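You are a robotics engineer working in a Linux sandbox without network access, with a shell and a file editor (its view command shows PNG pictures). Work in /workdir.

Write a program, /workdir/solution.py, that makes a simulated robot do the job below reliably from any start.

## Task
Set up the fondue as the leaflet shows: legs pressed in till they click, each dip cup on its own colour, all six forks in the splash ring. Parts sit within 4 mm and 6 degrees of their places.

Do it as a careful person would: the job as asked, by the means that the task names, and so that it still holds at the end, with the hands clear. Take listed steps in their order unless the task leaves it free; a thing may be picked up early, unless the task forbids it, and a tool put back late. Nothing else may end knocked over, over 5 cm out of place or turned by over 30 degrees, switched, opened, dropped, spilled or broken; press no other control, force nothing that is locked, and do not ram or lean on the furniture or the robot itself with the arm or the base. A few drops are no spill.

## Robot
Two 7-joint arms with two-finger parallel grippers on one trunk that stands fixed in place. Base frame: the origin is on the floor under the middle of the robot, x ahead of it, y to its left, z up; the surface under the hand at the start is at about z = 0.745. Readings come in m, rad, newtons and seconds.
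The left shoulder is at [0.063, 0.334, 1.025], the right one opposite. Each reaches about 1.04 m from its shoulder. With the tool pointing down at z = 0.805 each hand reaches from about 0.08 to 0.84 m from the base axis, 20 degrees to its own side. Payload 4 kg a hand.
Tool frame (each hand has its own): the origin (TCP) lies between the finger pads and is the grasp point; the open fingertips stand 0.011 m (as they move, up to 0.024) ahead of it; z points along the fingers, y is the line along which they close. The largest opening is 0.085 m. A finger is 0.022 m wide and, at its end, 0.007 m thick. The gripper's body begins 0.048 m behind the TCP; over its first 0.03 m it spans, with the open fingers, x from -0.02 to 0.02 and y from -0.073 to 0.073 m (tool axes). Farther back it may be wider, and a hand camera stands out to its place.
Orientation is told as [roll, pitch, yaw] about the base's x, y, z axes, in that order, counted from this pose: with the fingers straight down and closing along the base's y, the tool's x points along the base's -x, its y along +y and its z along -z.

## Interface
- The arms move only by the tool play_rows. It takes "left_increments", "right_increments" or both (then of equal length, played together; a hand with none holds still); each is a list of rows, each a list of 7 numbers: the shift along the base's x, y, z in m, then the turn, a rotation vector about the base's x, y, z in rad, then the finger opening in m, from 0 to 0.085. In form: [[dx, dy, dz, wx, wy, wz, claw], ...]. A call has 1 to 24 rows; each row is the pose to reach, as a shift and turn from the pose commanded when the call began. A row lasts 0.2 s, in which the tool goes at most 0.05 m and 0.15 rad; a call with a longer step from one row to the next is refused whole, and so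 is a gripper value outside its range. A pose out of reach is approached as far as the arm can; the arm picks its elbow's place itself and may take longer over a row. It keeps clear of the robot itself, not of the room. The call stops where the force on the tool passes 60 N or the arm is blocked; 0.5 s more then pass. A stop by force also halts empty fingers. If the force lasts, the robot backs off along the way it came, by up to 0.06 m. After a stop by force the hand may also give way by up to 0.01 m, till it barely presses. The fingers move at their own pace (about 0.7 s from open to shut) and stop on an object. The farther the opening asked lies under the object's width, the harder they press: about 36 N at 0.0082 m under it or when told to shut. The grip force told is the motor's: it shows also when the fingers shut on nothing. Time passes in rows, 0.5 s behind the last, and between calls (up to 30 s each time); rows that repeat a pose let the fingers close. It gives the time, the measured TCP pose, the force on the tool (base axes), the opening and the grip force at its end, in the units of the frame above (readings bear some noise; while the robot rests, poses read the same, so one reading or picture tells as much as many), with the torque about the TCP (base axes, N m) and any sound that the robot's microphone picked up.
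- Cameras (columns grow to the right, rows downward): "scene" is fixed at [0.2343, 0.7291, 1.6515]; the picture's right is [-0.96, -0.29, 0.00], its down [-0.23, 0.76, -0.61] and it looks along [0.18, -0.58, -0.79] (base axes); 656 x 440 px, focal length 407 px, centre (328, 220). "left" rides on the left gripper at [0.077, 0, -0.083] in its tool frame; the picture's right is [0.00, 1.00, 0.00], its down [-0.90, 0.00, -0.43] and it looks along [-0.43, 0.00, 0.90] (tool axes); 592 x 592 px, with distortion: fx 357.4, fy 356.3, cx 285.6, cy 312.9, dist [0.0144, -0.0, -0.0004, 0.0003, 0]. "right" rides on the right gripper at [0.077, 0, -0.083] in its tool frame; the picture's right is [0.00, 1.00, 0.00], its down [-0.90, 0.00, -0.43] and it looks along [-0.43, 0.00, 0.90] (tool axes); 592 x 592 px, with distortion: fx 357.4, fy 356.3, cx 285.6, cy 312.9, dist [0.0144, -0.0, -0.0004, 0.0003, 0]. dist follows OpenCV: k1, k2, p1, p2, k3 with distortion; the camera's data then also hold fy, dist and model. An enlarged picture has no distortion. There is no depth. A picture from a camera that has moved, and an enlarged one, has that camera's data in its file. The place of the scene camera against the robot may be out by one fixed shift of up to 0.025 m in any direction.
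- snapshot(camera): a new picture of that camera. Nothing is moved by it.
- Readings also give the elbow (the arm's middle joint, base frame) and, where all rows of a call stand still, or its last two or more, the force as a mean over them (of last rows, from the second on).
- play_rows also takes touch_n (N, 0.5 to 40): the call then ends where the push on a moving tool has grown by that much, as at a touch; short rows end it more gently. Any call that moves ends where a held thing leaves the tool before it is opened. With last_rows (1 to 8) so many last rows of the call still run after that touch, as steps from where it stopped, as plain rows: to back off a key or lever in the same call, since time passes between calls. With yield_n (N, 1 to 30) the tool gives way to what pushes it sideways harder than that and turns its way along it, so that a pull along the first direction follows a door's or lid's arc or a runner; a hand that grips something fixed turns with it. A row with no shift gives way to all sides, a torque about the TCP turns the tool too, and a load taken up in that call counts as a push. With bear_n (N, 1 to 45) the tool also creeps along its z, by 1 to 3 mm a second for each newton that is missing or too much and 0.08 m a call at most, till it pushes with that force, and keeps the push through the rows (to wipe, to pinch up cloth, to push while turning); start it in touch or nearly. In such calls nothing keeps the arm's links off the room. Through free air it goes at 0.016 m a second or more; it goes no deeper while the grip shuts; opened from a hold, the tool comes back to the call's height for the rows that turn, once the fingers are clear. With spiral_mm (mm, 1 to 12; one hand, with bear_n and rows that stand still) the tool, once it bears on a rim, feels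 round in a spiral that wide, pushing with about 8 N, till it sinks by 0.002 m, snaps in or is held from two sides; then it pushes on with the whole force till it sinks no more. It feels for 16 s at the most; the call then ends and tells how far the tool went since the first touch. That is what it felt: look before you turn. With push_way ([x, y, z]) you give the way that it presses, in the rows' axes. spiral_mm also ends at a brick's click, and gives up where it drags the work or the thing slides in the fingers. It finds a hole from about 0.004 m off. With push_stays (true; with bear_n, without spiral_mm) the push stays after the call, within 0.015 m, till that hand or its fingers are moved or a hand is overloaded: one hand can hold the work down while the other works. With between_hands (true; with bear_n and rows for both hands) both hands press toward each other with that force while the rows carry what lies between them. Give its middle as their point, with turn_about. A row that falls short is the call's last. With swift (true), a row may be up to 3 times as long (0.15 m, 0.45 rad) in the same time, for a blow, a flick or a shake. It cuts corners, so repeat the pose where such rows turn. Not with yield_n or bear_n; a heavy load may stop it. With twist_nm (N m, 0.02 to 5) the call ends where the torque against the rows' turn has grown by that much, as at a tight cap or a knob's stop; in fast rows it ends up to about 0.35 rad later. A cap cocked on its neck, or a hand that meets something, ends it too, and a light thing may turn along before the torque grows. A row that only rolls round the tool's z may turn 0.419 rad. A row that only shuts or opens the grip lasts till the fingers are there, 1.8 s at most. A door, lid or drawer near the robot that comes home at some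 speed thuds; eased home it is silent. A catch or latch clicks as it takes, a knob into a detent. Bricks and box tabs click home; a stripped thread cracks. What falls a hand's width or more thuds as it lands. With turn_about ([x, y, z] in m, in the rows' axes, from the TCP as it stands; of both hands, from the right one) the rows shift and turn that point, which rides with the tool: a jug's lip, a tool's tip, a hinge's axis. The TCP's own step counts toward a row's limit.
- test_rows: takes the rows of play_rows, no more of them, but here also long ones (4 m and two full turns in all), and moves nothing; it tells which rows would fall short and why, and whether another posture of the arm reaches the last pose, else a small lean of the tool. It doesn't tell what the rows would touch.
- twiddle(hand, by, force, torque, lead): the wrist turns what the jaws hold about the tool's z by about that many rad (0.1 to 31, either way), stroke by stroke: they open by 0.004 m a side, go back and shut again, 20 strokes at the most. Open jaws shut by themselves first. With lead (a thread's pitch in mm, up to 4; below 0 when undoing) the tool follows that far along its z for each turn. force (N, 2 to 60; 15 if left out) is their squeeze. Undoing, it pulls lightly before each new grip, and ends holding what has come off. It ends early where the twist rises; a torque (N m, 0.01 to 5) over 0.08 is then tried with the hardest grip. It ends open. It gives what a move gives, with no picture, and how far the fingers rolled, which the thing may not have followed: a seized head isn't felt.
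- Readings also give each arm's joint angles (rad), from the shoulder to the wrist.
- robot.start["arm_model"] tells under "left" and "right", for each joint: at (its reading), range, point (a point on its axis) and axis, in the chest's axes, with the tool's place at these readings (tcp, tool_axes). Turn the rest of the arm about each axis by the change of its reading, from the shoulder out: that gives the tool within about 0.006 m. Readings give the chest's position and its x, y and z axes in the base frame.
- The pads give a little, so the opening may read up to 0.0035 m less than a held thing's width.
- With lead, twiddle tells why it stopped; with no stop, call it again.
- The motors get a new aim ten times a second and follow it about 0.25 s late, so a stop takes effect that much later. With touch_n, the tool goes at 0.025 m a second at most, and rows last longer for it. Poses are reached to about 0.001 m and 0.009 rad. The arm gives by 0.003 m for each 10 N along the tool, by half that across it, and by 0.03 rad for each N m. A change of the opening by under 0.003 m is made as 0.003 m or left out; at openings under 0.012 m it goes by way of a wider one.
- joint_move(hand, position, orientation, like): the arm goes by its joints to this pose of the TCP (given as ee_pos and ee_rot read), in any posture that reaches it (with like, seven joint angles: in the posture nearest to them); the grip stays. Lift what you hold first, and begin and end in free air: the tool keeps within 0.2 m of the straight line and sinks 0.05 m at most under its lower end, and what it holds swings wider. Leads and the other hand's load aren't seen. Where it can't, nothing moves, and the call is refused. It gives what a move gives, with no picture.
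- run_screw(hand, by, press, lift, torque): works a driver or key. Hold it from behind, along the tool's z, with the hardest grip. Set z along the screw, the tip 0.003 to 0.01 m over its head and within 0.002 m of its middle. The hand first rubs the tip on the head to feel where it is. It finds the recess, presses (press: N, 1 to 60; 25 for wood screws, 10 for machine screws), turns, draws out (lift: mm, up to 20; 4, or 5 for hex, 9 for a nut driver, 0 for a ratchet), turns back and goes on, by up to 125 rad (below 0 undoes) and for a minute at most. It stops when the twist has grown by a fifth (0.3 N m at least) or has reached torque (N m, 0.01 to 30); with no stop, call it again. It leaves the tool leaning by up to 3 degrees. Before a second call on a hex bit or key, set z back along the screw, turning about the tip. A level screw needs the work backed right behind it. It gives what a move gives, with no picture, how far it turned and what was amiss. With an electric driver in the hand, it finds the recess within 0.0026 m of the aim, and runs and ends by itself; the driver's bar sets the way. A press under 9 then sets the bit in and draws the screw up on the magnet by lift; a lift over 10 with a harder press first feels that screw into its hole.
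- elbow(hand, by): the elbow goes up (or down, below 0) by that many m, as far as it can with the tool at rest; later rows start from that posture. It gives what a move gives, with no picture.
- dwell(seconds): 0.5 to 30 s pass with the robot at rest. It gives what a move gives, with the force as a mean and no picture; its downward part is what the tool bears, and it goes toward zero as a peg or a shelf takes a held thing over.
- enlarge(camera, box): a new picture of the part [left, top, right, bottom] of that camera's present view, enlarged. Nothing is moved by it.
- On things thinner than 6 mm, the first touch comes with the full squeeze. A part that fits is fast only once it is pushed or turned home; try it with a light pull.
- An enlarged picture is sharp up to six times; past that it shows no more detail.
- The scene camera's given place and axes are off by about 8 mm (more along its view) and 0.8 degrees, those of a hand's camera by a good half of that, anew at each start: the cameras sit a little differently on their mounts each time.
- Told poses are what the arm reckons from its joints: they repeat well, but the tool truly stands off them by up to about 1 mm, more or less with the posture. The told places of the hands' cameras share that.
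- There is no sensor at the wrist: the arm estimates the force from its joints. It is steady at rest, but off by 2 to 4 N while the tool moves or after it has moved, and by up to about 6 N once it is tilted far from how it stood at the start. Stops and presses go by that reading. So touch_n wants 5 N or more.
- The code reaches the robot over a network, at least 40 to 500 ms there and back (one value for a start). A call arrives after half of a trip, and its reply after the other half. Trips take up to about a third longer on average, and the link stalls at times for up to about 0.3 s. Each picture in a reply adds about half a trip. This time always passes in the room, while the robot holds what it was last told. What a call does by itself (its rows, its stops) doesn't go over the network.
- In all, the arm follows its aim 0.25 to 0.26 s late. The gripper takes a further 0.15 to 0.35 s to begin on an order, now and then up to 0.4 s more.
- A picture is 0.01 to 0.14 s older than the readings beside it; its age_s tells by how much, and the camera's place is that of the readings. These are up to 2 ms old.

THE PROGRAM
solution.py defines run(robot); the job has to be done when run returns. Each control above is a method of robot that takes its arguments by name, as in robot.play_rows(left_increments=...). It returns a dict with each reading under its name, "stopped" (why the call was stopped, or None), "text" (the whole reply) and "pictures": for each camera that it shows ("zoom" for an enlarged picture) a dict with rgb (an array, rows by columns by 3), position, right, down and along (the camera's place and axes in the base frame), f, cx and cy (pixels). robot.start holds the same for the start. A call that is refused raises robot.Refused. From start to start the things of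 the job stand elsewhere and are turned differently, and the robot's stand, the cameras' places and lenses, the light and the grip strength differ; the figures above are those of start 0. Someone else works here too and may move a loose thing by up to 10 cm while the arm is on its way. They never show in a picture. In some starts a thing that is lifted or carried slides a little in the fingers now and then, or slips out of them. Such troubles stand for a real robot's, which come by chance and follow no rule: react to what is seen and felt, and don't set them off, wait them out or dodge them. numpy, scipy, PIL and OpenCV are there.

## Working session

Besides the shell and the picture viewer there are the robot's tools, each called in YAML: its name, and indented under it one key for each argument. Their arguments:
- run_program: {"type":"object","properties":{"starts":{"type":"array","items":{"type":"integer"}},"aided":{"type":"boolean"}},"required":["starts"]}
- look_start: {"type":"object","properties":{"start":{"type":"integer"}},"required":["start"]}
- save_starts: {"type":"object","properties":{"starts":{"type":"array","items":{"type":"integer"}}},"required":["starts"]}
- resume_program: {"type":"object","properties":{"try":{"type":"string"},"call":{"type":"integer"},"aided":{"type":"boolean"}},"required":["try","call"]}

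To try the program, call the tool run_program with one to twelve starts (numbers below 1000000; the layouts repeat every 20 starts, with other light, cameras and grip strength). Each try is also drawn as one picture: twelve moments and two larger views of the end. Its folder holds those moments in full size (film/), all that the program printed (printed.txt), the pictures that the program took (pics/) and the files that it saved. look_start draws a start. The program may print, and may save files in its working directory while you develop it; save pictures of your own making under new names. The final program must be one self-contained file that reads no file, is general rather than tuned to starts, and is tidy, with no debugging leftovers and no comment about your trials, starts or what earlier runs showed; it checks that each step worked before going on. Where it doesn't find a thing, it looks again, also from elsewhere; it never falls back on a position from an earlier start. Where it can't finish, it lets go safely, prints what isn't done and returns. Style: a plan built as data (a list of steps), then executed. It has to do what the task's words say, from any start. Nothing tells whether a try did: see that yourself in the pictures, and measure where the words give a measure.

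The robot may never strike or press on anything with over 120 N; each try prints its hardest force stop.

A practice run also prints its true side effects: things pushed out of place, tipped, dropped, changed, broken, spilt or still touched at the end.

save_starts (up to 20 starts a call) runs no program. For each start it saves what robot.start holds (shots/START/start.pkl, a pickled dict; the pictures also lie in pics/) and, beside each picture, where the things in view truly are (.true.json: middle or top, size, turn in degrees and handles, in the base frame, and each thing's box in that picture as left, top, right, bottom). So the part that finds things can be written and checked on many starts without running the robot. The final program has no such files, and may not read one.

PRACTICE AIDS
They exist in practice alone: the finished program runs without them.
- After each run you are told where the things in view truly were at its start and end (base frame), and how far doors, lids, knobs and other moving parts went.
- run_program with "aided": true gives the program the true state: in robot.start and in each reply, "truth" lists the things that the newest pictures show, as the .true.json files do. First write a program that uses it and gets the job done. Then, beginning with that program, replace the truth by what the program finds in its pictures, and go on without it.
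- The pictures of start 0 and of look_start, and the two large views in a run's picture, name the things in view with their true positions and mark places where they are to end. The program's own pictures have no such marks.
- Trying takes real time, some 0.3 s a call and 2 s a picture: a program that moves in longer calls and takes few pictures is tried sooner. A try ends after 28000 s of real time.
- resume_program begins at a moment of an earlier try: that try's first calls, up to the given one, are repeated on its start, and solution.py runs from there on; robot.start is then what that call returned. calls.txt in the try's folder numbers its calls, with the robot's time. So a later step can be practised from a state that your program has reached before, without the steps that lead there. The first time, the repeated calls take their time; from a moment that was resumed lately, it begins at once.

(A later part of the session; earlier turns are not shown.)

```bash
cd /workdir && cat dev/p3_see.py dev/p4_arm.py
```

```text
# ---------------------------------------------------------------- seeing

FULL = 10000


def told_camera(picture):
    left, _, right = np.linalg.svd(np.array([picture["right"], picture["down"], picture["along"]]).T)
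    return frame(picture["position"], left @ right)


class View:
    """A picture from a hand's camera, with the pose of that hand."""

    def __init__(self, picture, tool, mount, opening):
        self.picture, self.tool, self.camera = picture, tool, tool @ mount
        self.focal = np.array([picture["f"], picture.get("fy", picture["f"])])
        self.centre = np.array([picture["cx"], picture["cy"]])
        image = picture["rgb"].astype(np.float32)
        self.size = image.shape[1::-1]
        if "dist" in picture:
            lens = np.array([[self.focal[0], 0, self.centre[0]], [0, self.focal[1], self.centre[1]], [0, 0, 1]])
            maps = cv2.initUndistortRectifyMap(lens, np.asarray(picture["dist"]), None, lens, self.size, cv2.CV_32FC1)
            image = cv2.remap(image, *maps, cv2.INTER_CUBIC, borderMode=cv2.BORDER_REPLICATE)
        self.image = cv2.GaussianBlur(image, (0, 0), 0.7)
        self.faint = 2.0 + 0.035 * float(np.percentile(self.image, 70))
        self.clear = np.ones(image.shape[:2], np.uint8)
        self.hide([carry(tool, block) for block in finger_blocks(opening)])

    def project(self, points, pose=np.eye(4)):
        seen = carry(inverse(self.camera) @ pose, points)
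        return self.centre + self.focal * seen[..., :2] / np.maximum(seen[..., 2:], 0.01)

    def pixel_size(self, point):
        return max(carry(inverse(self.camera), point)[2], 0.05) / self.focal[0]

    def hide(self, blocks):
        """Leave out what lies behind these convex blocks."""
        self.slopes = {}
        for block in blocks:
            hull = cv2.convexHull(np.clip(self.project(block), -9999, 9999).astype(np.int32))
            cv2.fillConvexPoly(self.clear, hull, 0)
            cv2.polylines(self.clear, [hull], True, 0, 7)

    def without(self, blocks):
        view = copy(self)
        view.clear = self.clear.copy()
        view.hide(blocks)
        return view

    @staticmethod
    def sample(image, pixels):
        return cv2.remap(image, pixels.astype(np.float32), None, cv2.INTER_LINEAR)

    def shows(self, pixels):
        return self.sample(self.clear, pixels.reshape(1, -1, 2)).reshape(pixels.shape[:-1]) > 0

    def colours(self, points):
        """The colours at those of the points that are in sight."""
        pixels = self.project(points).reshape(-1, 2)
        return self.sample(self.image, pixels[None])[0][self.shows(pixels)]

    def slope(self, blur):
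        """The edges' direction as a doubled angle, near FULL in length where they are plain, and the mask."""
        if blur not in self.slopes:
            smooth = cv2.GaussianBlur(self.image, (0, 0), blur)
            scale = 2.5 * np.hypot(blur, 1) / 8
            dx, dy = (cv2.Sobel(smooth, cv2.CV_32F, *order, scale=scale) for order in ((1, 0), (0, 1)))
            xx, yy, xy = (dx * dx).mean(2), (dy * dy).mean(2), (dx * dy).mean(2)
            weight = self.clear / (xx + yy + (2 * self.faint) ** 2)
            self.slopes[blur] = (FULL * np.dstack([(yy - xx) * weight, -2 * xy * weight, self.clear])).astype(np.int16)
        return self.slopes[blur]

    def match(self, shape, poses, slack, density=0.5):
        """How well the shape's edges lie on edges of the picture, and how much of it shows, at each pose."""
        poses = (inverse(self.camera) @ poses).astype(np.float32)
        depth = np.clip(np.median(poses[:, 2, 3]), 0.08, 0.6)
        slope = self.slope(2 ** (np.clip(round(1.5 * np.log2(slack * self.focal[0] / depth)), -1, 6) / 1.5))
        score, share = np.zeros((2, len(poses)))
        for first in range(0, len(poses), 2000):
            chunk = slice(first, first + 2000)
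            axes, origins = poses[chunk, :3, :3].transpose(0, 2, 1), poses[chunk, None, :3, 3]
            points, ways = shape.outline(-(origins @ poses[chunk, :3, :3])[:, 0], density)
            points, ways = points.astype(np.float32) @ axes + origins, ways.astype(np.float32) @ axes
            rays = points[..., :2] / np.maximum(points[..., 2:], 0.01)
            du, dv = np.moveaxis(ways[..., :2] - rays * ways[..., 2:], -1, 0)
            found = self.sample(slope, self.centre + self.focal * rays)
            agree = (found[..., 0] * (du * du - dv * dv) + found[..., 1] * 2 * du * dv) / (du * du + dv * dv + 1e-9)
            score[chunk], share[chunk] = agree.mean(1), found[..., 2].mean(1)
        return score / FULL, share / FULL

    def edges(self, shape, pose, reach):
        """Look for an edge across each point of the shape's outline, within reach (m) of it.

        Gives the points in sight, the edges' pixels and normals, and which of them are plain.
        """
        points, ways = (part[0] for part in shape.outline(carry(inverse(pose), self.camera[:3, 3])))
        pixels = self.project(points, pose)
        along = unit(self.project(points + 1e-4 * ways, pose) - pixels)
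        across = along[:, ::-1] * (1, -1)
        span = np.ceil(2 * max(1.0, reach / self.pixel_size(carry(pose, points.mean(0))))) / 2
        steps = np.arange(-span - 1, span + 1.1, 0.5)
        line = pixels[:, None] + across[:, None] * steps[:, None]
        profile = np.mean([self.sample(self.image, line + side * along[:, None]) for side in (-1.2, 0, 1.2)], 0)
        change = np.sqrt(np.mean((profile[:, 2:] - profile[:, :-2]) ** 2, 2))
        before, middle, after = change[:, :-2], change[:, 1:-1], change[:, 2:]
        peaks = middle * (middle >= before) * (middle >= after) / (1 + (steps[2:-2] / span) ** 2)
        rows, best = np.arange(len(points)), peaks.argmax(1)
        before, middle, after = before[rows, best], middle[rows, best], after[rows, best]
        offset = steps[best + 2] + 0.25 * (before - after) / np.minimum(before - 2 * middle + after, -1e-6)
        plain = (peaks[rows, best] > 0) & (middle > 0.3 * self.faint)
        shown = self.shows(line[:, [0, -1]]).all(1)
        return points[shown], (pixels + across * offset[:, None])[shown], across[shown], plain[shown]


def matches(views, shape, poses, slack, density=0.5):
    """The mean agreement over all that the views show of the shape, at each pose."""
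    score, share = np.sum([view.match(shape, poses, slack, density) for view in views], 0)
    return score / np.maximum(share, 0.6)


def adjust(views, shape, pose_at, spread, reaches):
    """Find the numbers x that lay the shape, at pose_at(x), on the edges in the views.

    spread tells how far from zero each number is expected to lie. Gives x and the share of
    the outline in sight that lies on an edge.
    """
    x, spread = np.zeros(len(spread)), np.asarray(spread, float)
    for reach in reaches:
        pose = pose_at(x)
        sights = [(view, *view.edges(shape, pose, reach)) for view in views]
        if sum(plain.sum() for *_, plain in sights) < 12:
            return x, 0.0
        fine = np.concatenate([np.full(plain.sum(), max(0.35, 0.25 * reach / view.pixel_size(pose[:3, 3])))
                               for view, *_, plain in sights])

        def misses(x):
            pose = pose_at(x)
            return np.concatenate([((view.project(points, pose) - found) * across).sum(1)[plain]
                                   for view, points, found, across, plain in sights]) / fine

        start, miss = x, misses(x)
        slopes = np.array([(misses(x + 1e-5 * step) - miss) * 1e5 for step in np.eye(len(x))]).T * spread
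        for _ in range(6):
            weighted = slopes.T * 0.25 / (1 + (miss + slopes @ ((x - start) / spread)) ** 2)
            x = start - spread * np.linalg.solve(weighted @ slopes + np.eye(len(x)), weighted @ miss + start / spread)
    return x, float((np.abs(misses(x)) < 2).sum() / max(sum(len(plain) for *_, plain in sights), 30))


def fit(views, shape, pose, spread, pivot=None, reaches=(1.2 * MM, 0.7 * MM, 0.4 * MM, 0.4 * MM)):
    """Refine a pose by shifts and turns in the pivot frame. Gives it with its support."""
    pivot = frame(pose[:3, 3]) if pivot is None else pivot
    change, support = adjust(views, shape, lambda x: nudge(pose, x, pivot), spread, reaches)
    return nudge(pose, change, pivot), support


def variants(pose, pivot, spans, steps):
    """The pose nudged by every point of a grid: plus and minus spans, in steps."""
    ticks = [step * np.arange(-round(span / step), round(span / step) + 1) for span, step in zip(spans, steps)]
    changes = np.stack(np.meshgrid(*ticks, indexing="ij"), -1).reshape(-1, 6)
    moves = np.tile(np.eye(4), (len(changes), 1, 1))
    moves[:, :3, :3], moves[:, :3, 3] = turn(changes[:, 3:]), changes[:, :3]
    return pivot @ moves @ (inverse(pivot) @ pose)


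def best_near(views, shape, pose, spans, steps, pivot=None):
    poses = variants(pose, frame(pose[:3, 3]) if pivot is None else pivot, spans, steps)
    scores = matches(views, shape, poses, 0.6 * steps[0])
    return poses[scores.argmax()], scores.max()


def slide_to(views, shape, pose, span, step):
    return best_near(views, shape, pose, (span, span, 0, 0, 0, 0), (step, step, 1, 1, 1, 1))


def turn_to(views, kind, pose, span, slack):
    return best_near(views, kind.shape.marks, pose, (0, 0, 0, 0, 0, span), (slack, 1, 1, 1, 1, slack / kind.radius))


def likely_places(views, shape, box, level, count):
    """The upright poses in the box (x0, x1, y0, y1) where a round shape matches best."""
    step = 3 * MM
    x, y = np.meshgrid(np.arange(box[0], box[1], step), np.arange(box[2], box[3], step), indexing="ij")
    poses = np.tile(upright(0, 0, level), (x.size, 1, 1))
    poses[:, 0, 3], poses[:, 1, 3] = x.ravel(), y.ravel()
    score, share = np.zeros((2, x.size))
    middle = shape.outline(UP)[0].mean((0, 1))
    for view in views:
        places = poses[:, :3, 3] + middle
        pixels = view.project(places)
        steep = unit(view.camera[:3, 3] - places)[:, 2] > 0.55
        near = steep & (np.abs(pixels - np.divide(view.size, 2)) < np.multiply(view.size, 0.52)).all(1)
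        if near.any():
            more, shown = view.match(shape, poses[near], 0.5 * step, 0.3)
            score[near] += more
            share[near] += shown
    score = (score / (share + 0.3)).reshape(x.shape)
    peaks = np.flatnonzero((score == maximum_filter(score, 9)) & (score > 0.1))
    return poses[peaks[np.argsort(-score.ravel()[peaks])[:count]]]



# ---------------------------------------------------------------- the arms

UPPER_ARM, FOREARM, WRIST = 0.4208, 0.3143, 0.3095
EASY_JOINTS = np.array([(-2.0, 2.0), (-0.7, 1.8), (-1, 1), (0.3, 2.48), (-1.9, 1.9), (0.15, 1.98), (-2.8, 2.9)])
HALF_TURN = np.diag([-1.0, -1.0, 1.0])


def spin_and_bend(spin, bend):
    cs, ss, cb, sb = np.cos(spin), np.sin(spin), np.cos(bend), np.sin(bend)
    return np.array([[cs * cb, -ss, cs * sb], [ss * cb, cs, ss * sb], [-sb, 0, cb]])


class Arm:
    """One arm with its gripper and camera. side is 1 for the left one and -1 for the right."""

    def __init__(self, robot, readings, name, side):
        self.robot, self.readings, self.name, self.side = robot, readings, name, side
        self.shoulder = np.array([0.06, 0.33 * side, 1.025])
        self.aim, self.opening, self.mount = self.pose, WIDEST, CAMERA
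        seen_from = told_camera(robot.start["pictures"][name]) @ inverse(CAMERA)
        self.camera_offset = seen_from[:3, 3] - self.pose[:3, 3]

    @property
    def pose(self):
        axes = Rotation.from_euler("xyz", self.readings[self.name + "_ee_rot"]).as_matrix()
        return frame(self.readings[self.name + "_ee_pos"], axes @ FINGERS_DOWN)

    @property
    def width(self):
        return self.readings[self.name + "_gripper_width"]

    @property
    def heard_click(self):
        return "snap" in self.readings["text"]

    def posture(self, pose):
        """The joint angles that reach the pose with the elbow straight up, clear of the wall."""
        x, y, z = pose[:3, 3] - WRIST * pose[:3, 2] - self.shoulder
        heading = np.arctan2(y, x)
        bend = (x * x + y * y + z * z - UPPER_ARM ** 2 - FOREARM ** 2) / (2 * UPPER_ARM * FOREARM)
        elbow = np.arccos(np.clip(bend, -1, 1))
        lift = np.arctan2(np.hypot(x, y), z) - np.arctan2(FOREARM * np.sin(elbow), UPPER_ARM + FOREARM * np.cos(elbow))
        wrist = spin_and_bend(heading, lift + elbow).T @ pose[:3, :3] @ HALF_TURN
        return np.array([-self.side * heading, lift, 0, elbow, self.side * np.arctan2(wrist[1, 2], wrist[0, 2]),
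                         np.arccos(np.clip(wrist[2, 2], -1, 1)), self.side * np.arctan2(wrist[2, 1], -wrist[2, 0])])

    def tool_at(self, joints):
        upper = spin_and_bend(-self.side * joints[0], joints[1])
        fore = upper @ spin_and_bend(0, joints[3])
        axes = fore @ spin_and_bend(self.side * joints[4], joints[5]) @ spin_and_bend(self.side * joints[6] + np.pi, 0)
        return frame(self.shoulder + UPPER_ARM * upper[:, 2] + FOREARM * fore[:, 2] + WRIST * axes[:, 2], axes)

    def ease(self, pose):
        """How far (rad) the joints stay from their limits at the pose; below 0 if it is out of reach."""
        joints = self.posture(pose)
        return min((joints - EASY_JOINTS[:, 0]).min(), (EASY_JOINTS[:, 1] - joints).min())

    def within_reach(self, pose):
        """The pose, moved level toward or away from the shoulder till the arm reaches it."""
        outward = unit((pose[:3, 3] - self.shoulder) * (1, 1, 0))
        for shift in sorted(np.arange(-0.3, 0.15, 0.01), key=abs):
            if self.ease(frame(shift * outward) @ pose) >= 0:
                return frame(shift * outward) @ pose
        return None

    def facing(self, x, y, z, twist=0.4):
        """A pose with the fingers down, turned by twist from the one whose camera looks along the arm."""
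        heading = np.arctan2(y - self.shoulder[1], x - self.shoulder[0])
        return self.within_reach(frame((x, y, z), hand_axes(heading + self.side * twist)))

    def swing_path(self, start, goal):
        first, last = self.posture(start), self.posture(goal)
        return [self.tool_at(joints) for joints in np.linspace(first, last, 3 + int(np.abs(last - first).max() / 0.05))]

    def swing(self, goal):
        """Go to the goal by the joints."""
        angles = Rotation.from_matrix(goal[:3, :3] @ FINGERS_DOWN).as_euler("xyz")
        try:
            self.readings.update(self.robot.joint_move(
                hand=self.name, position=goal[:3, 3].tolist(), orientation=angles.tolist(),
                like=self.posture(goal).tolist()))
        except self.robot.Refused:
            return self.move(goal)
        return self.arrived(goal)

    def move(self, goal, step=0.04, **feel):
        """Go straight to the goal in rows of that length. Tells whether it got there."""
        shift, rotation = difference(goal, self.aim)
        count = int(np.ceil(max(np.linalg.norm(shift) / step, np.linalg.norm(rotation) / 0.1, 1)))
        for done in range(0, count, 24):
            rows = [[*(shift * row / count), *(rotation * row / count), self.opening]
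                    for row in range(1, min(count - done, 24) + 1)]
            self.readings.update(self.robot.play_rows(**{self.name + "_increments": np.array(rows).tolist()}, **feel))
            if self.readings["stopped"]:
                break
        return self.arrived(goal)

    def arrived(self, goal):
        there = not self.readings["stopped"] and np.linalg.norm(self.pose[:3, 3] - goal[:3, 3]) < 4 * MM
        self.aim = goal if there else self.pose
        return there

    def feel_in(self):
        """From a touch on the rim, feel round for the way in."""
        self.readings.update(self.robot.play_rows(**{self.name + "_increments": [[0, 0, 0, 0, 0, 0, self.opening]] * 4},
                                                  bear_n=10, spiral_mm=4, push_way=[0, 0, -1]))
        self.aim = self.pose

    def grip(self, opening):
        self.opening = min(opening, WIDEST)
        self.move(self.aim)

    def release(self, opening):
        """Open the fingers; the arm then stays where it is, however hard it pressed."""
        self.grip(opening)
        self.aim = self.pose

    def view_of(self, picture):
        tool = frame(-self.camera_offset) @ told_camera(picture) @ inverse(CAMERA)
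        return View(picture, tool, self.mount, self.width)

    def look(self):
        return self.view_of(self.robot.snapshot(camera=self.name)["pictures"][self.name])

    def look_closely(self, view, points):
        """An enlarged view of the points, given the plain view from where the hand stands."""
        pixels = np.clip(view.project(points), 0, view.size)
        side = int(np.clip(np.ptp(pixels, axis=0).max() + 24, 100, min(view.size)))
        corner = np.clip((pixels.min(0) + pixels.max(0) - side) / 2, 0, np.subtract(view.size, side)).astype(int)
        box = [*corner.tolist(), *(corner + side).tolist()]
        return self.view_of(self.robot.enlarge(camera=self.name, box=box)["pictures"]["zoom"])
```

```bash
cd /workdir && cat dev/p5_find.py
```

```text
# ---------------------------------------------------------------- finding things

SURE = 0.35
AHEAD = (0.15, 0.85, -0.45, 0.55)
ON_TABLE = (3 * MM, 3 * MM, 1e-5, 1e-5, 1e-5, 0.03)
ANY_WAY = (4 * MM, 4 * MM, 6 * MM, 0.012, 0.012, 0.02)
TINTS = {"white": (-0.15, 0.27), "blue": (-0.45, 0.65), "yellow": (0.05, -0.55), "green": (-0.52, -0.14)}
WIDE_REACHES = (3 * MM, 2 * MM, 1.5 * MM, 1 * MM, 0.7 * MM, 0.5 * MM)


@dataclass(eq=False)
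class Thing:
    kind: Kind
    pose: np.ndarray
    colour: str = ""

    @property
    def sort(self):
        return self.kind, self.colour

    def blocks(self):
        return [carry(self.pose, block) for block in self.kind.blocks()]

    def blocks_before(self, points, eye):
        """Those of its blocks that stand between the eye and some of the points."""
        x, y, z = carry(inverse(self.pose), np.linspace(points, eye, 100)).transpose(2, 0, 1) / MM
        return [block for block, (cx, cy, radius, bottom, top) in zip(self.blocks(), self.kind.bulk)
                if ((np.hypot(x - cx, y - cy) < radius - 1.5) & (bottom + 1.5 < z) & (z < top - 1.5)).any()]

    def cylinders(self):
        """x, y, radius and top of upright cylinders that enclose it."""
        ends = [(carry(self.pose, MM * np.array([(x, y, bottom), (x, y, top)])), radius * MM)
                for x, y, radius, bottom, top in self.kind.bulk]
        return [(*axis[:, :2].mean(0), radius + np.linalg.norm(np.ptp(axis[:, :2], axis=0)) / 2,
                 axis[:, 2].max() + radius * np.sin(tilt_of(self.pose))) for axis, radius in ends]


def apparent_board(view, guess):
    """Where the board seems to stand in a view whose camera may sit some millimetres off."""
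    pose, _ = best_near([view], BOARD.shape, guess, (15 * MM, 15 * MM, 12 * MM, 0, 0, 0.03),
                        (3 * MM, 3 * MM, 4 * MM, 1, 1, 0.015))
    return fit([view], BOARD.shape, pose, ANY_WAY, reaches=WIDE_REACHES)


def find_board(view):
    """The board's pose, from any two of its cup hollows; None if the view does not show it."""
    places = [pose[:2, 3] for pose in likely_places([view], HOLLOW, AHEAD, TABLE, 16)]
    guesses = []
    for (first, second), (seat, other) in product(permutations(places, 2), permutations(MM * np.array(CUP_SEATS), 2)):
        if abs(np.linalg.norm(second - first) / np.linalg.norm(other - seat) - 1) < 0.07:
            yaw = np.arctan2(*(second - first)[::-1]) - np.arctan2(*(other - seat)[::-1])
            guesses.append(upright(*(first + second) / 2, TABLE, yaw) @ upright(*-(seat + other) / 2, 0))
    if not guesses:
        return None
    best = guesses[matches([view], BOARD.shape, np.array(guesses), 3 * MM).argmax()]
    pose, support = apparent_board(view, best)
    ways_round = np.array([pose, pose @ upright(0, 0, 0, np.pi)])
    pose = ways_round[matches([view], BOARD.shape, ways_round, 0.7 * MM, 1.0).argmax()]
    return upright(*pose[:2, 3], TABLE, yaw_of(pose)) if support > 0.5 else None


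def calibrate(views, board):
    """The camera's true place on the hand and the board's pose, from views of the board."""
    outline = BOARD.shape.outline(UP, 0.3)[0][0]
    sights = []
    for view in views:
        pose, support = apparent_board(view, board)
        pixels = view.project(outline, pose)
        shown = view.shows(pixels)
        if support > 0.5 and shown.mean() > 0.3:
            sights.append((view, outline[shown], pixels[shown]))
    if len(sights) < 3:
        raise Failed("the board showed in too few views to calibrate the camera")
    spread = np.array([5 * MM, 5 * MM, 8 * MM, 0.01, 0.01, 0.01, 0.05, 0.05, 0.2])

    def solved(x):
        return CAMERA @ frame(x[:3], turn(x[3:6])), board @ upright(*x[6:8], 0, x[8])

    def misses(x):
        mount, pose = solved(x)
        return np.concatenate([x / spread] + [
            (view.project(points, view.camera @ inverse(view.tool @ mount) @ pose) - pixels).ravel() / 2
            for view, points, pixels in sights])

    return solved(least_squares(misses, np.zeros(9), x_scale=spread, loss="soft_l1").x)


def find_leaflet(views, board):
    beyond = upright(board[0, 3] + 0.33, board[1, 3] + 0.02, TABLE)
    pose, _ = best_near(views, LEAFLET, beyond, (0.12, 0.15, 0, 0, 0, 0.1), (6 * MM, 10 * MM, 1, 1, 1, 0.025))
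    return fit(views, LEAFLET, pose, ON_TABLE, reaches=(5 * MM, *WIDE_REACHES[:3]))[0]


def tint(views, pose, radius, height):
    """The colour on a circle (mm) against the wood round about: redness, blueness and lightness."""
    circle = carry(pose, MM * np.array([(x, y, height) for x, y in around(24, radius)]))
    wood = np.array([(*(pose[:2, 3] + spot), TABLE) for far in (0.05, 0.08, 0.11) for spot in around(24, far)])
    samples = [(view.colours(circle), view.colours(wood)) for view in views]
    ratios = [np.log((np.median(own, 0) + 4) / (np.median(beside, 0) + 4))
              for own, beside in samples if len(own) > 12 and len(beside) > 24]
    red, green, blue = np.median(ratios, 0) if ratios else (0, 0, 0)
    return np.array([red - green, blue - green, green])


def colour_of(shade):
    return min(TINTS, key=lambda name: np.linalg.norm(shade[:2] - TINTS[name]))


def agreement(views, shape, pose, slack=0.5 * MM):
    """How well the edges in sight agree with the shape, and how many times over it is in sight."""
    score, share = np.sum([view.match(shape, pose[None], slack, 1.0) for view in views], 0)[:, 0]
    return score / max(share, 0.05), share


def sureness_of(views, kind, pose, support):
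    """From 0 to 1: how plainly the views show the part at this pose."""
    quality, share = agreement(views, kind.shape, pose)
    return (support + quality * min(1, share / 0.6)) / 2


def turned_so(views, kind, pose):
    """Whether the views show the part turned about its axis as the pose says."""
    return not kind.folds or matches(views, kind.shape.marks, pose[None], MM, 1.0)[0] > SURE / 2


def locate(views, kind, pose, span, twist=0.0):
    """Find a standing part within span (m) and twist (rad) of a pose. Gives its pose and how sure that is."""
    step = max(span / 6, 0.5 * MM)
    pose, _ = slide_to(views, kind.shape.round if twist > 0.2 else kind.shape, pose, span, step)
    if kind.folds and twist:
        pose, _ = turn_to(views, kind, pose, min(twist, np.pi / kind.folds), MM)
    pose, support = fit(views, kind.shape, pose, ON_TABLE[:5] + (0.03 if kind.folds else 1e-5,))
    return pose, sureness_of(views, kind, pose, support)


def recognise(views, wanted, box, known):
    """The wanted parts (how many of each sort) that stand in the box, apart from the known things."""
    guesses = []
    for kind, count in Counter(kind for kind, _ in wanted.elements()).items():
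        for pose in likely_places(views, kind.shape.round, box, TABLE + kind.level * MM, count + 8):
            seeing = [view for view in views if view.match(kind.shape, pose[None], MM)[1][0] > 0.3]
            if seeing:
                pose, sureness = locate(seeing, kind, pose, 3 * MM, np.pi)
                sureness *= 1 if len(seeing) > 1 else 0.65
                shade = tint(seeing, pose, *kind.skin)
                if sureness > SURE and turned_so(seeing, kind, pose) and (shade[2] < -0.6 or not kind.dark):
                    guesses.append((sureness, Thing(kind, pose, colour_of(shade) if kind is CUP else "")))
    found = []
    for _, thing in sorted(guesses, key=lambda guess: -guess[0]):
        apart = all(gap(thing.pose, other.pose) > thing.kind.core + other.kind.core - 4 * MM for other in found + known)
        if apart and sum(other.sort == thing.sort for other in found) < wanted[thing.sort]:
            found.append(thing)
    return found
```

```bash
cd /workdir && cat dev/p6_room.py
```

```text
# ---------------------------------------------------------------- the plan

@dataclass(frozen=True)
class Step:
    """Put one part in its seat. Lengths are in mm."""
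    name: str
    kind: Kind
    host: str                 # the part that takes it
    level: float              # height of its foot above the table
    spots: tuple = ((0, 0),)  # where it may go, in the host's frame
    yaw: float = 0.0          # how it is turned against the board
    colour: str = ""
    clicks: bool = False

    @property
    def sort(self):
        return self.kind, self.colour


PLAN = [
    Step("burner cup", BURNER, "board", 8),
    Step("flame regulator", REGULATOR, "burner cup", 35),
    *[Step(f"leg {number}", LEG, "board", 8, tuple(LEG_SEATS), clicks=True) for number in (1, 2, 3)],
    *[Step(f"{colour} dip cup", CUP, "board", 8, tuple(CUP_SEATS), colour=colour) for colour in TINTS],
    Step("pot ring", POT_RING, "board", 76.7),
    Step("pot", POT, "pot ring", 81, yaw=20 * DEG),
    Step("splash ring", SPLASH_RING, "pot", 159.7),
    *[Step(f"fork {number}", FORK, "splash ring", 99, tuple(SLEEVES)) for number in range(1, 7)],
]


# ---------------------------------------------------------------- what stands where

WALL_BESIDE_BOARD = 0.58
TRUNK_FRONT = 0.12
LEANS = np.array([0, 10, -10, 20, -20, 30]) * DEG
SLACK = 10 * MM
FAR_OFF, FAR_TURNED = 3.5 * MM, 5 * DEG


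def hover_height(kind):
    return kind.entry * MM + 0.025


def look_height(kind):
    return kind.top - kind.grip[0] * MM + 0.04


def lift_height(kind):
    return max(kind.top + 0.02, 0.06)


def contact_on(kind, bearing):
    return MM * np.array([kind.wall * np.cos(bearing), kind.wall * np.sin(bearing), np.mean(kind.grip)])


def grasp_on(kind, bearing, flip, lean):
    """The tool's pose in the part's frame, closing along the bearing with the pads on the grip."""
    depth = (np.ptp(kind.grip) / 2 * MM - 0.011 * abs(np.sin(lean))) / np.cos(lean)
    axes = hand_axes(bearing + flip * np.pi / 2, lean)
    return frame(contact_on(kind, bearing) - axes[:, 2] * (fingertip(kind.width * MM) - depth), axes)


class Room:
    """The board with what has been put on it, the loose parts and what else is in the way."""

    def __init__(self, board):
        self.board = Thing(BOARD, board)
        self.placed = {"board": self.board}
        self.loose, self.holders, self.seat_colours = [], set(), {}
        self.wall = board[1, 3] - WALL_BESIDE_BOARD
        self.leaflet = upright(board[0, 3] + 0.27, board[1, 3], TABLE)

    @property
    def things(self):
        return [*self.placed.values(), *self.loose]

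    def move_board(self, pose):
        change = pose @ inverse(self.board.pose)
        for thing in self.placed.values():
            thing.pose = change @ thing.pose

    def seat(self, step, spot):
        host = self.placed[step.host].pose
        facing = yaw_of(host if any(spot) else self.board.pose)
        return upright(*host[:2, 3], TABLE, facing) @ upright(*MM * np.array([*spot, step.level]), step.yaw)

    def free_spots(self, step):
        taken = [other.pose for other in self.placed.values() if other.kind is step.kind]
        return [spot for spot in step.spots if self.seat_colours.get(spot, "") == step.colour
                and all(gap(self.seat(step, spot), pose) > 0.02 for pose in taken)]

    def spot_for(self, step, thing):
        """The spot that the thing is in already, or else the farthest, so that the way to the others stays open."""
        gaps = {spot: gap(self.seat(step, spot), thing.pose) for spot in self.free_spots(step)}
        return min(gaps, key=lambda spot: gaps[spot] - 1 if gaps[spot] < 0.02 else -gaps[spot])

    def sits_right(self, step, thing):
        """Whether the thing is well within the task's limits of one of the step's seats."""
        kind = thing.kind
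        seat = min((self.seat(step, spot) for spot in step.spots if self.seat_colours.get(spot, "") == step.colour),
                   key=lambda seat: gap(seat, thing.pose))
        off = np.linalg.norm(carry(thing.pose - seat, (0, 0, kind.top / 2)))
        turned = abs(wrap(yaw_of(thing.pose) - yaw_of(seat), 2 * np.pi / kind.folds)) if kind.folds else 0
        return off < FAR_OFF and max(turned, tilt_of(thing.pose)) < FAR_TURNED

    def settle(self, step, thing):
        self.loose = [other for other in self.loose if other is not thing]
        self.placed[step.name] = thing

    def note_holders(self):
        """Legs and forks that stand in a row tell where their rack and their block are."""
        for thing, other in permutations(self.loose, 2):
            if thing.kind is other.kind and thing.kind.holder and 0.04 < gap(thing.pose, other.pose) < 0.055:
                radius, height = MM * np.array(thing.kind.holder)
                self.holders.add((*thing.pose[:2, 3].round(3), radius, TABLE + height))

    def obstacles(self, but=None):
        return np.array([*self.holders] + [row for thing in self.things if thing is not but for row in thing.cylinders()])

    def clearance(self, points, obstacles):
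        """How far the points stay from the obstacles, the leaflet, the wall and the robot's trunk."""
        beside = np.linalg.norm(points[:, None, :2] - obstacles[:, :2], axis=2) - obstacles[:, 2]
        x, y, z = carry(inverse(self.leaflet), points).T
        leaflet = np.max([z * np.sin(30 * DEG) - x * np.cos(30 * DEG), np.abs(y) - 0.215, z - 0.27], 0)
        return min(np.maximum(beside, points[:, None, 2] - obstacles[:, 3]).min(initial=1.0), leaflet.min(),
                   points[:, 1].min() - self.wall, points[:, 0].min() - TRUNK_FRONT)

    def awkwardness(self, arm, tool, rise, hand, obstacles):
        """The cost of coming down from rise above to this pose; infinite if it cannot be done."""
        ease = min(arm.ease(tool), arm.ease(raised(tool, rise)))
        if ease < 0:
            return np.inf
        points = carry(tool, hand)
        room = self.clearance(points, obstacles[obstacles[:, 3] > points[:, 2].min() - 2 * MM])
        if room < MM or points[:, 2].min() < TABLE + MM:
            return np.inf
        crossing = max(0, -arm.side * tool[1, 3] - 0.1)
        roll = abs(arm.posture(tool)[6] - arm.posture(arm.aim)[6])
        return 8 * max(0, 1 - room / 0.02) ** 2 + 1.5 * max(0, 1 - ease / 0.3) ** 2 + 12 * crossing + 0.25 * roll

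    def best_turn(self, arm, kind, seat, grasp, obstacles):
        """Of the ways in which the part can be turned in its seat, the handiest. Gives its cost and angle."""
        hand = hand_points(kind.width * MM + 2 * SLACK)
        folds = kind.folds or 24
        return min((self.awkwardness(arm, seat @ upright(0, 0, 0, angle) @ grasp, hover_height(kind), hand, obstacles),
                    angle) for angle in 2 * np.pi * np.arange(folds) / folds)

    def best_grasp(self, arms, thing, seat, tried):
        """The cheapest way to take the thing and seat it, unlike the tried ones: the cost, the arm and the grasp."""
        kind, obstacles = thing.kind, self.obstacles(but=thing)
        hand = hand_points(kind.width * MM + 2 * SLACK)
        picks = []
        for arm, lean, bearing, flip in product(arms, LEANS, DEG * np.array(kind.bearings), (1, -1) if kind.wall else (1,)):
            grasp = grasp_on(kind, bearing, flip, lean)
            cost = self.awkwardness(arm, thing.pose @ grasp, lift_height(kind), hand, obstacles)
            cost += abs(lean) * (8 if kind.wall else 2.5)
            cost += 1 - np.cos(yaw_of(grasp)) if kind.folds == 1 else 0  # keeps a handle in the camera's sight
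            cost += sum(2 * max(0, 1 - np.abs(thing.pose @ grasp - tool).max()) for used, tool in tried if used is arm)
            picks.append((cost, arm, lean, grasp))
        best, turns = (np.inf, None, None), {}
        for cost, arm, lean, grasp in sorted(picks, key=lambda pick: pick[0]):
            if cost >= best[0]:
                break
            key = (arm, lean, yaw_of(grasp), grasp[0, 3]) if kind.folds else (arm, lean)
            if key not in turns:
                turns[key] = self.best_turn(arm, kind, seat, grasp, obstacles)[0]
            if cost + turns[key] < best[0]:
                best = (cost + turns[key], arm, grasp)
        return best

    def route(self, arm, goal, points):
        """Two poses, above the hand and above the goal, between which the points pass over everything."""
        obstacles = self.obstacles()

        def room(poses):
            return min(self.clearance(carry(pose, points), obstacles) for pose in poses)

        ends, routes = (arm.aim, goal), []
        for level in TABLE + np.arange(0.10, 0.36, 0.02):
            tops = [arm.within_reach(raised(end, max(0, level - carry(end, points)[:, 2].min()))) for end in ends]
            if all(top is not None for top in tops):
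                spare = min(room(arm.swing_path(*tops)) - min(0.03, room(tops) if level > TABLE + 0.3 else 1), *[
                    room(np.linspace(end, top, 8)) - min(0.03, room([end])) + 2 * MM for end, top in zip(ends, tops)])
                if spare >= 0:
                    return tops
                routes.append((spare, tops))
        spare, tops = max(routes, key=lambda route: route[0], default=(-1, None))
        if spare < -0.02:
            raise Failed("there is no free way for the hand")
        return tops
```

```bash
cd /workdir && cat dev/p7_job.py
```

```text
# ---------------------------------------------------------------- doing the job

FIRST_LOOKS = [(0.42, 0.12, 1.08), (0.55, 0.05, 1.10), (0.36, -0.02, 1.10), (0.45, 0.25, 1.10)]
SURVEY = [(-0.04, 0.08, 1.08), (0.17, 0.08, 1.06), (0.2, 0.30, 1.07), (0.0, 0.33, 1.10)]
TOUCH = 7
TRIES = 6


class Job:
    def __init__(self, robot):
        self.readings = dict(robot.start)
        self.arms = [Arm(robot, self.readings, "left", 1), Arm(robot, self.readings, "right", -1)]
        self.room = None
        self.busy = None    # the arm that is away from its rest
        self.load = None    # the part that it holds, with its pose in the tool frame
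        self.origin = None  # where that part was taken from
        self.tried = []     # the arms and tool poses with which this step has been tried
        self.surveys = 0

    # ------------------------------------------------------------ getting about

    def rest_pose(self, arm):
        y = self.room.wall + WALL_BESIDE_BOARD + 0.44 * arm.side if self.room else 0.33 * arm.side
        return arm.facing(0.33, y, 1.14)

    def rest(self):
        if self.busy:
            self.travel(self.busy, self.rest_pose(self.busy))
            self.busy = None

    def travel(self, arm, goal, opening=None):
        """Bring the hand to the goal over the top of what stands between; the fingers are set up there."""
        if self.busy is not arm:
            self.rest()
            self.busy = arm
        points = hand_points(max(arm.width, opening or 0))
        up, over = self.room.route(arm, goal, np.vstack([points, *(self.load.blocks() if self.load else [])]))
        for go, pose in ((arm.move, up), (arm.swing, over), (arm.move, goal)):
            if np.abs(pose - arm.aim).max() > 1e-4:
                there = go(pose)
                self.check_hold(arm)
                if not there:
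                    raise Failed("the arm was stopped on its way")
            if opening and pose is up and abs(arm.width - opening) > 3 * MM:
                arm.grip(opening)

    def check_hold(self, arm):
        if self.load and arm.width / MM < 0.5 * self.load.kind.width:
            self.load = None
            raise Failed("the part is not in the fingers")

    # ------------------------------------------------------------ looking round

    def sights_of(self, thing, views):
        """The views without what stands in front of this thing."""
        sights = []
        for view in views:
            eye = view.camera[:3, 3]
            points = carry(thing.pose, thing.kind.shape.outline(carry(inverse(thing.pose), eye), 0.4)[0][0])
            if view.shows(view.project(points)).any() or view is views[0]:
                blocks = [block for other in self.room.things if other is not thing and other.kind is not BOARD
                          for block in other.blocks_before(points, eye)]
                blocks += [carry(view.tool, block) for block in self.load.blocks()] if self.load else []
                sights.append(view.without(blocks))
        return sights

    def begin(self):
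        """Bring the arms into a known posture, find the board and calibrate the cameras on it."""
        for arm in self.arms[::-1]:
            arm.move(raised(arm.aim, max(0.0, 1.1 - arm.aim[2, 3])))
            arm.swing(self.rest_pose(arm))
        self.busy = arm = self.arms[0]
        for place in FIRST_LOOKS:
            arm.swing(arm.facing(*place))
            board = find_board(arm.look())
            if board is not None:
                break
        else:
            raise Failed("the board was not found")
        self.room = Room(board)
        views = self.calibrated_views(self.arms[0]) + self.calibrated_views(self.arms[1])
        self.room.seat_colours = {
            spot: colour_of(tint(views, self.room.board.pose @ upright(*MM * np.array(spot), 0), 6, 8))
            for spot in CUP_SEATS}
        if len(set(self.room.seat_colours.values())) < len(CUP_SEATS):
            raise Failed("the colours on the board could not be told apart")
        self.room.leaflet = find_leaflet(views, self.room.board.pose)
        self.find_missing(views)

    def calibrated_views(self, arm):
        views = self.tour(arm, [(0, 0, 1.0, 2.1), (0, 0, 1.0, 0.4)] + SURVEY)
        arm.mount, self.room.board.pose = calibrate(views, self.room.board.pose)
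        return [arm.view_of(view.picture) for view in views]

    def tour(self, arm, places):
        """Views from places given against the board's middle, on the arm's own side."""
        x, y = self.room.board.pose[:2, 3]
        views = []
        for ahead, aside, height, *twist in places:
            self.travel(arm, arm.facing(x + ahead, y + aside * arm.side, height, *twist), WIDEST)
            views.append(arm.look())
        return views

    def survey(self):
        """Look the whole table over again, each time from somewhat different places."""
        self.surveys += 1
        ahead, aside = around(5, 0.05)[2 * self.surveys % 5]
        places = [(x + ahead, y + aside, z, 0.4 + 0.4 * (self.surveys % 3)) for x, y, z in SURVEY]
        arms = sorted(self.arms, key=lambda arm: arm is not self.busy)
        views = self.tour(arms[0], places) + self.tour(arms[1], places)
        if not self.follow_board(views):
            self.search_board(views)
        self.room.loose = [thing for thing in self.room.loose if self.measure(views, thing) is not False]
        self.review_seats(views)
        self.find_missing(views)

    def follow_board(self, views):
        """Bring the board's pose up to date; False if the views show that it has gone."""
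        board = self.room.board
        views = self.sights_of(board, views)
        if agreement(views, BOARD.shape, board.pose)[1] < 0.1:
            return True
        pose, _ = slide_to(views, BOARD.shape, board.pose, 3 * MM, 0.5 * MM)
        pose, support = fit(views, BOARD.shape, pose, (MM, MM, 1e-5, 1e-5, 1e-5, 0.005))
        if support > SURE:
            self.room.move_board(pose)
        return support > SURE

    def search_board(self, views):
        before = self.room.board.pose
        pose, _ = best_near(views, BOARD.shape, before, (0.12, 0.12, 0, 0, 0, 0.5), (6 * MM, 6 * MM, 1, 1, 1, 0.04))
        self.room.move_board(fit(views, BOARD.shape, pose, ON_TABLE, reaches=(5 * MM, *WIDE_REACHES))[0])
        if not self.follow_board(views):
            self.room.move_board(before)
            raise Failed("the board was not found again")

    def measure(self, views, thing):
        """Bring a thing's pose up to date. Tells whether it is there, or None if the views cannot tell."""
        kind, views = thing.kind, self.sights_of(thing, views)
        if agreement(views, kind.shape, thing.pose)[1] < 0.3:
            return None
        pose, _ = locate(views, kind, thing.pose, 4 * MM, 0.15)
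        pose, support = fit(views, kind.shape, pose, (2 * MM, 2 * MM, MM, 0.02, 0.02, 0.03 if kind.folds else 1e-5),
                            frame(carry(pose, (0, 0, kind.top / 2))))
        there = bool(sureness_of(views, kind, pose, support) > SURE and turned_so(views, kind, pose))
        if there:
            thing.pose = pose
        return there

    def review_seats(self, views):
        """Strike off the parts that have left their seats, and note those that sit right after all."""
        room = self.room
        for step in PLAN:
            thing = room.placed.get(step.name)
            bears = any(other.host == step.name and other.name in room.placed for other in PLAN)
            if thing and not step.clicks:
                there = self.measure(views, thing)
                if not bears and (there is False or not room.sits_right(step, thing)):
                    print(f"{step.name}: it has left its seat")
                    del room.placed[step.name]
                    room.loose += [thing] if there else []
            elif step.host in room.placed and not step.clicks:
                for thing in room.loose:
                    if thing.sort == step.sort and room.sits_right(step, thing) and step.name not in room.placed:
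                        room.settle(step, thing)

    def find_missing(self, views):
        room = self.room
        x, y = room.board.pose[:2, 3]
        wanted = Counter(step.sort for step in PLAN if step.name not in room.placed)
        wanted -= Counter(thing.sort for thing in room.loose)
        for view in views:
            view.hide([block for thing in room.placed.values() if thing is not room.board for block in thing.blocks()])
        room.loose += recognise(views, wanted, (x - 0.24, x + 0.42, room.wall, room.wall + 1.2), room.loose)
        room.note_holders()

    # ------------------------------------------------------------ one step

    def choose(self, step):
        """The part to take for a step, its spot, and the arm and grasp for it."""
        options = []
        for thing in self.room.loose:
            if thing.sort == step.sort:
                spot = self.room.spot_for(step, thing)
                seat = self.room.seat(step, spot)
                cost, arm, grasp = self.room.best_grasp(self.arms, thing, seat, self.tried)
                options.append((cost - 100 * (gap(seat, thing.pose) < 0.02), thing, spot, arm, grasp))
        if not options:
            raise Failed("the part was not found")
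        cost, *choice = min(options, key=lambda option: option[0])
        if cost == np.inf:
            raise Failed("no grasp reaches the part")
        return choice

    def take(self, arm, thing, grasp):
        kind = thing.kind
        self.tried.append((arm, thing.pose @ grasp))
        self.travel(arm, raised(thing.pose @ grasp, look_height(kind)), kind.width * MM + 2 * SLACK)
        pose, sureness = locate(self.sights_of(thing, [arm.look()]), kind, thing.pose, 4 * MM, 0.06)
        if sureness < SURE:
            self.room.loose.remove(thing)
            raise Failed("the part is not where it was")
        moved, thing.pose = gap(pose, thing.pose), pose
        if moved > 2 * MM:
            arm.move(raised(pose @ grasp, look_height(kind) - 0.02))
        if not arm.move(pose @ grasp, 0.005, touch_n=TOUCH):
            raise Failed("the fingers met something on the way down")
        arm.grip(0.0)
        if abs(arm.width / MM - kind.width) > 3:
            arm.release(kind.width * MM + 2 * SLACK)
            raise Failed("the fingers did not close on the part")
        self.load, self.origin = Thing(kind, inverse(arm.pose) @ pose, thing.colour), pose
        self.room.loose.remove(thing)
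        arm.move(raised(arm.aim, lift_height(kind)), 0.02)
        self.check_hold(arm)

    def measure_load(self, arm, view):
        """See how the part really sits in the fingers."""
        kind = self.load.kind
        shape = WHEN_HELD.get(kind, kind.shape)
        pose = view.tool @ self.load.pose
        pivot = view.tool @ frame((0, 0, fingertip(arm.width) - np.ptp(kind.grip) / 2 * MM))
        views = [view]
        if kind in WHEN_HELD:
            view = copy(view)
            view.clear, view.slopes = np.ones_like(view.clear), {}
            views = [view, arm.look_closely(view, carry(pose, [(0, 0, 0), (0, 0, 0.4 * kind.top)]))]
        lever = max(kind.top, kind.radius)
        slid, _ = best_near(views[:1], shape, pose, (5 * MM, 0, 12 * MM, 0, 0.14, 0),
                            (MM, 1, MM, 1, 1.5 * MM / lever, 1), pivot)
        spread = (2 * MM, MM, 2 * MM, 0.015, 0.03, 0.015 if kind.folds else 1e-5)
        fits = [fit(views, shape, start, spread, pivot, WIDE_REACHES[2:] + (0.4 * MM,)) for start in (pose, slid)]
        pose, support = fits[1] if fits[1][1] > fits[0][1] + 0.05 else fits[0]
        if support > SURE:
            self.load.pose = inverse(view.tool) @ pose

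    def measure_host(self, step, view):
        """See where the seat really is."""
        if not self.follow_board([view]):
            raise Failed("the board is not where it was")
        host = self.room.placed[step.host]
        if host is not self.room.board:
            pose, support = fit(self.sights_of(host, [view]), host.kind.shape, host.pose,
                                (MM, MM, 1e-5, 1e-5, 1e-5, 0.01 if host.kind.folds else 1e-5))
            if support > SURE:
                host.pose = pose

    def lower(self, arm, seat):
        """Lower the held part on to the seat till it touches."""
        kind, tool = self.load.kind, seat @ inverse(self.load.pose)
        if arm.move(raised(tool, (kind.entry + 8) * MM), 0.01):
            arm.move(raised(tool, -6 * MM), 0.005 if kind is FORK else 0.003, touch_n=TOUCH)
        self.check_hold(arm)

    def put(self, arm, step, spot):
        """Bring the held part into its seat."""
        kind, room = step.kind, self.room
        _, angle = room.best_turn(arm, kind, room.seat(step, spot), inverse(self.load.pose), room.obstacles())

        def seat():
            return room.seat(step, spot) @ upright(0, 0, 0, angle)

        def height_left():
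            return carry(arm.pose @ self.load.pose - seat(), (0, 0, kind.top / 2))[2]

        self.travel(arm, raised(seat(), hover_height(kind)) @ inverse(self.load.pose))
        for attempt in range(4):
            view = arm.look()
            self.measure_load(arm, view)
            self.measure_host(step, view)
            self.lower(arm, seat())
            if height_left() > 4 * MM and attempt > 1 and kind is not FORK:
                arm.feel_in()
            if height_left() < 4 * MM:
                return
            arm.move(raised(arm.aim, hover_height(kind) - height_left()), 0.02)
            self.check_hold(arm)
        raise Failed("the part does not go into its seat")

    def press_home(self, arm):
        """Press the held leg in till it clicks; if it slides in the fingers, press on its shoulder."""
        leg = arm.pose @ self.load.pose
        if not arm.heard_click:
            arm.move(raised(arm.aim, -0.018), 0.0015, touch_n=20)
        clicked = arm.heard_click
        for force in (24, 36):
            if not clicked:
                arm.release(LEG.width * MM + 2 * SLACK)
                self.load = None
                arm.move(raised(arm.aim, LEG_SHOULDER * MM + 3 * MM + leg[2, 3] - arm.aim[2, 3] + fingertip(0)), 0.01)
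                arm.grip(0.0)
                arm.move(raised(arm.aim, -0.036), 0.0015, touch_n=force)
                clicked = arm.heard_click
        self.load = Thing(LEG, inverse(arm.pose) @ leg)
        return clicked

    def let_go(self, arm):
        thing, self.load = Thing(self.load.kind, arm.pose @ self.load.pose, self.load.colour), None
        arm.release(thing.kind.width * MM + 2 * SLACK)
        self.room.loose.append(thing)
        arm.move(raised(arm.aim, look_height(thing.kind)), 0.02)
        return thing

    def put_back(self, arm):
        """Return the held part to where it came from, or else set it down under the hand."""
        try:
            self.travel(arm, raised(self.origin, lift_height(self.load.kind)) @ inverse(self.load.pose))
            self.measure_load(arm, arm.look())
            self.lower(arm, self.origin)
        except Failed:
            if self.load:
                arm.move(raised(arm.aim, TABLE - arm.aim[2, 3]), 0.005, touch_n=TOUCH)
        if self.load:
            self.let_go(arm)

    def perform(self, step):
        thing, spot, arm, grasp = self.choose(step)
        self.take(arm, thing, grasp)
        self.put(arm, step, spot)
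        clicked = step.clicks and self.press_home(arm)
        thing = self.let_go(arm)
        seen = self.measure([arm.look()], thing)
        if step.clicks and not clicked:
            raise Failed("the leg did not click")
        if not clicked and not (seen and self.room.sits_right(step, thing)):
            raise Failed("the part does not sit right")
        self.room.settle(step, thing)

    # ------------------------------------------------------------ the whole job

    def undone(self, plan):
        return [step for step in plan if not self.room or step.name not in self.room.placed]

    def execute(self, plan):
        """Do the steps in their order. The table is looked over after each mishap, and at the end."""
        self.begin()
        attempts = Counter()
        while steps := self.undone(plan):
            step = steps[0]
            attempts[step.name] += 1
            if attempts[step.name] > TRIES:
                raise Failed(f"gave up on the {step.name}")
            try:
                self.perform(step)
                self.tried = []
                if len(steps) > 1:
                    continue
            except Failed as trouble:
                print(f"{step.name}: {trouble}")
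                if self.load:
                    self.put_back(self.busy)
            self.survey()

    def withdraw(self):
        """Take the hands clear."""
        if self.room:
            try:
                self.rest()
            except Failed:
                self.busy.move(raised(self.busy.aim, 0.15))


def run(robot):
    job = Job(robot)
    try:
        job.execute(PLAN)
    except Failed as trouble:
        print("Stopped:", trouble)
    job.withdraw()
    undone = [step.name for step in job.undone(PLAN)]
    print("Not done: " + ", ".join(undone) if undone else "The fondue is set up.")
```

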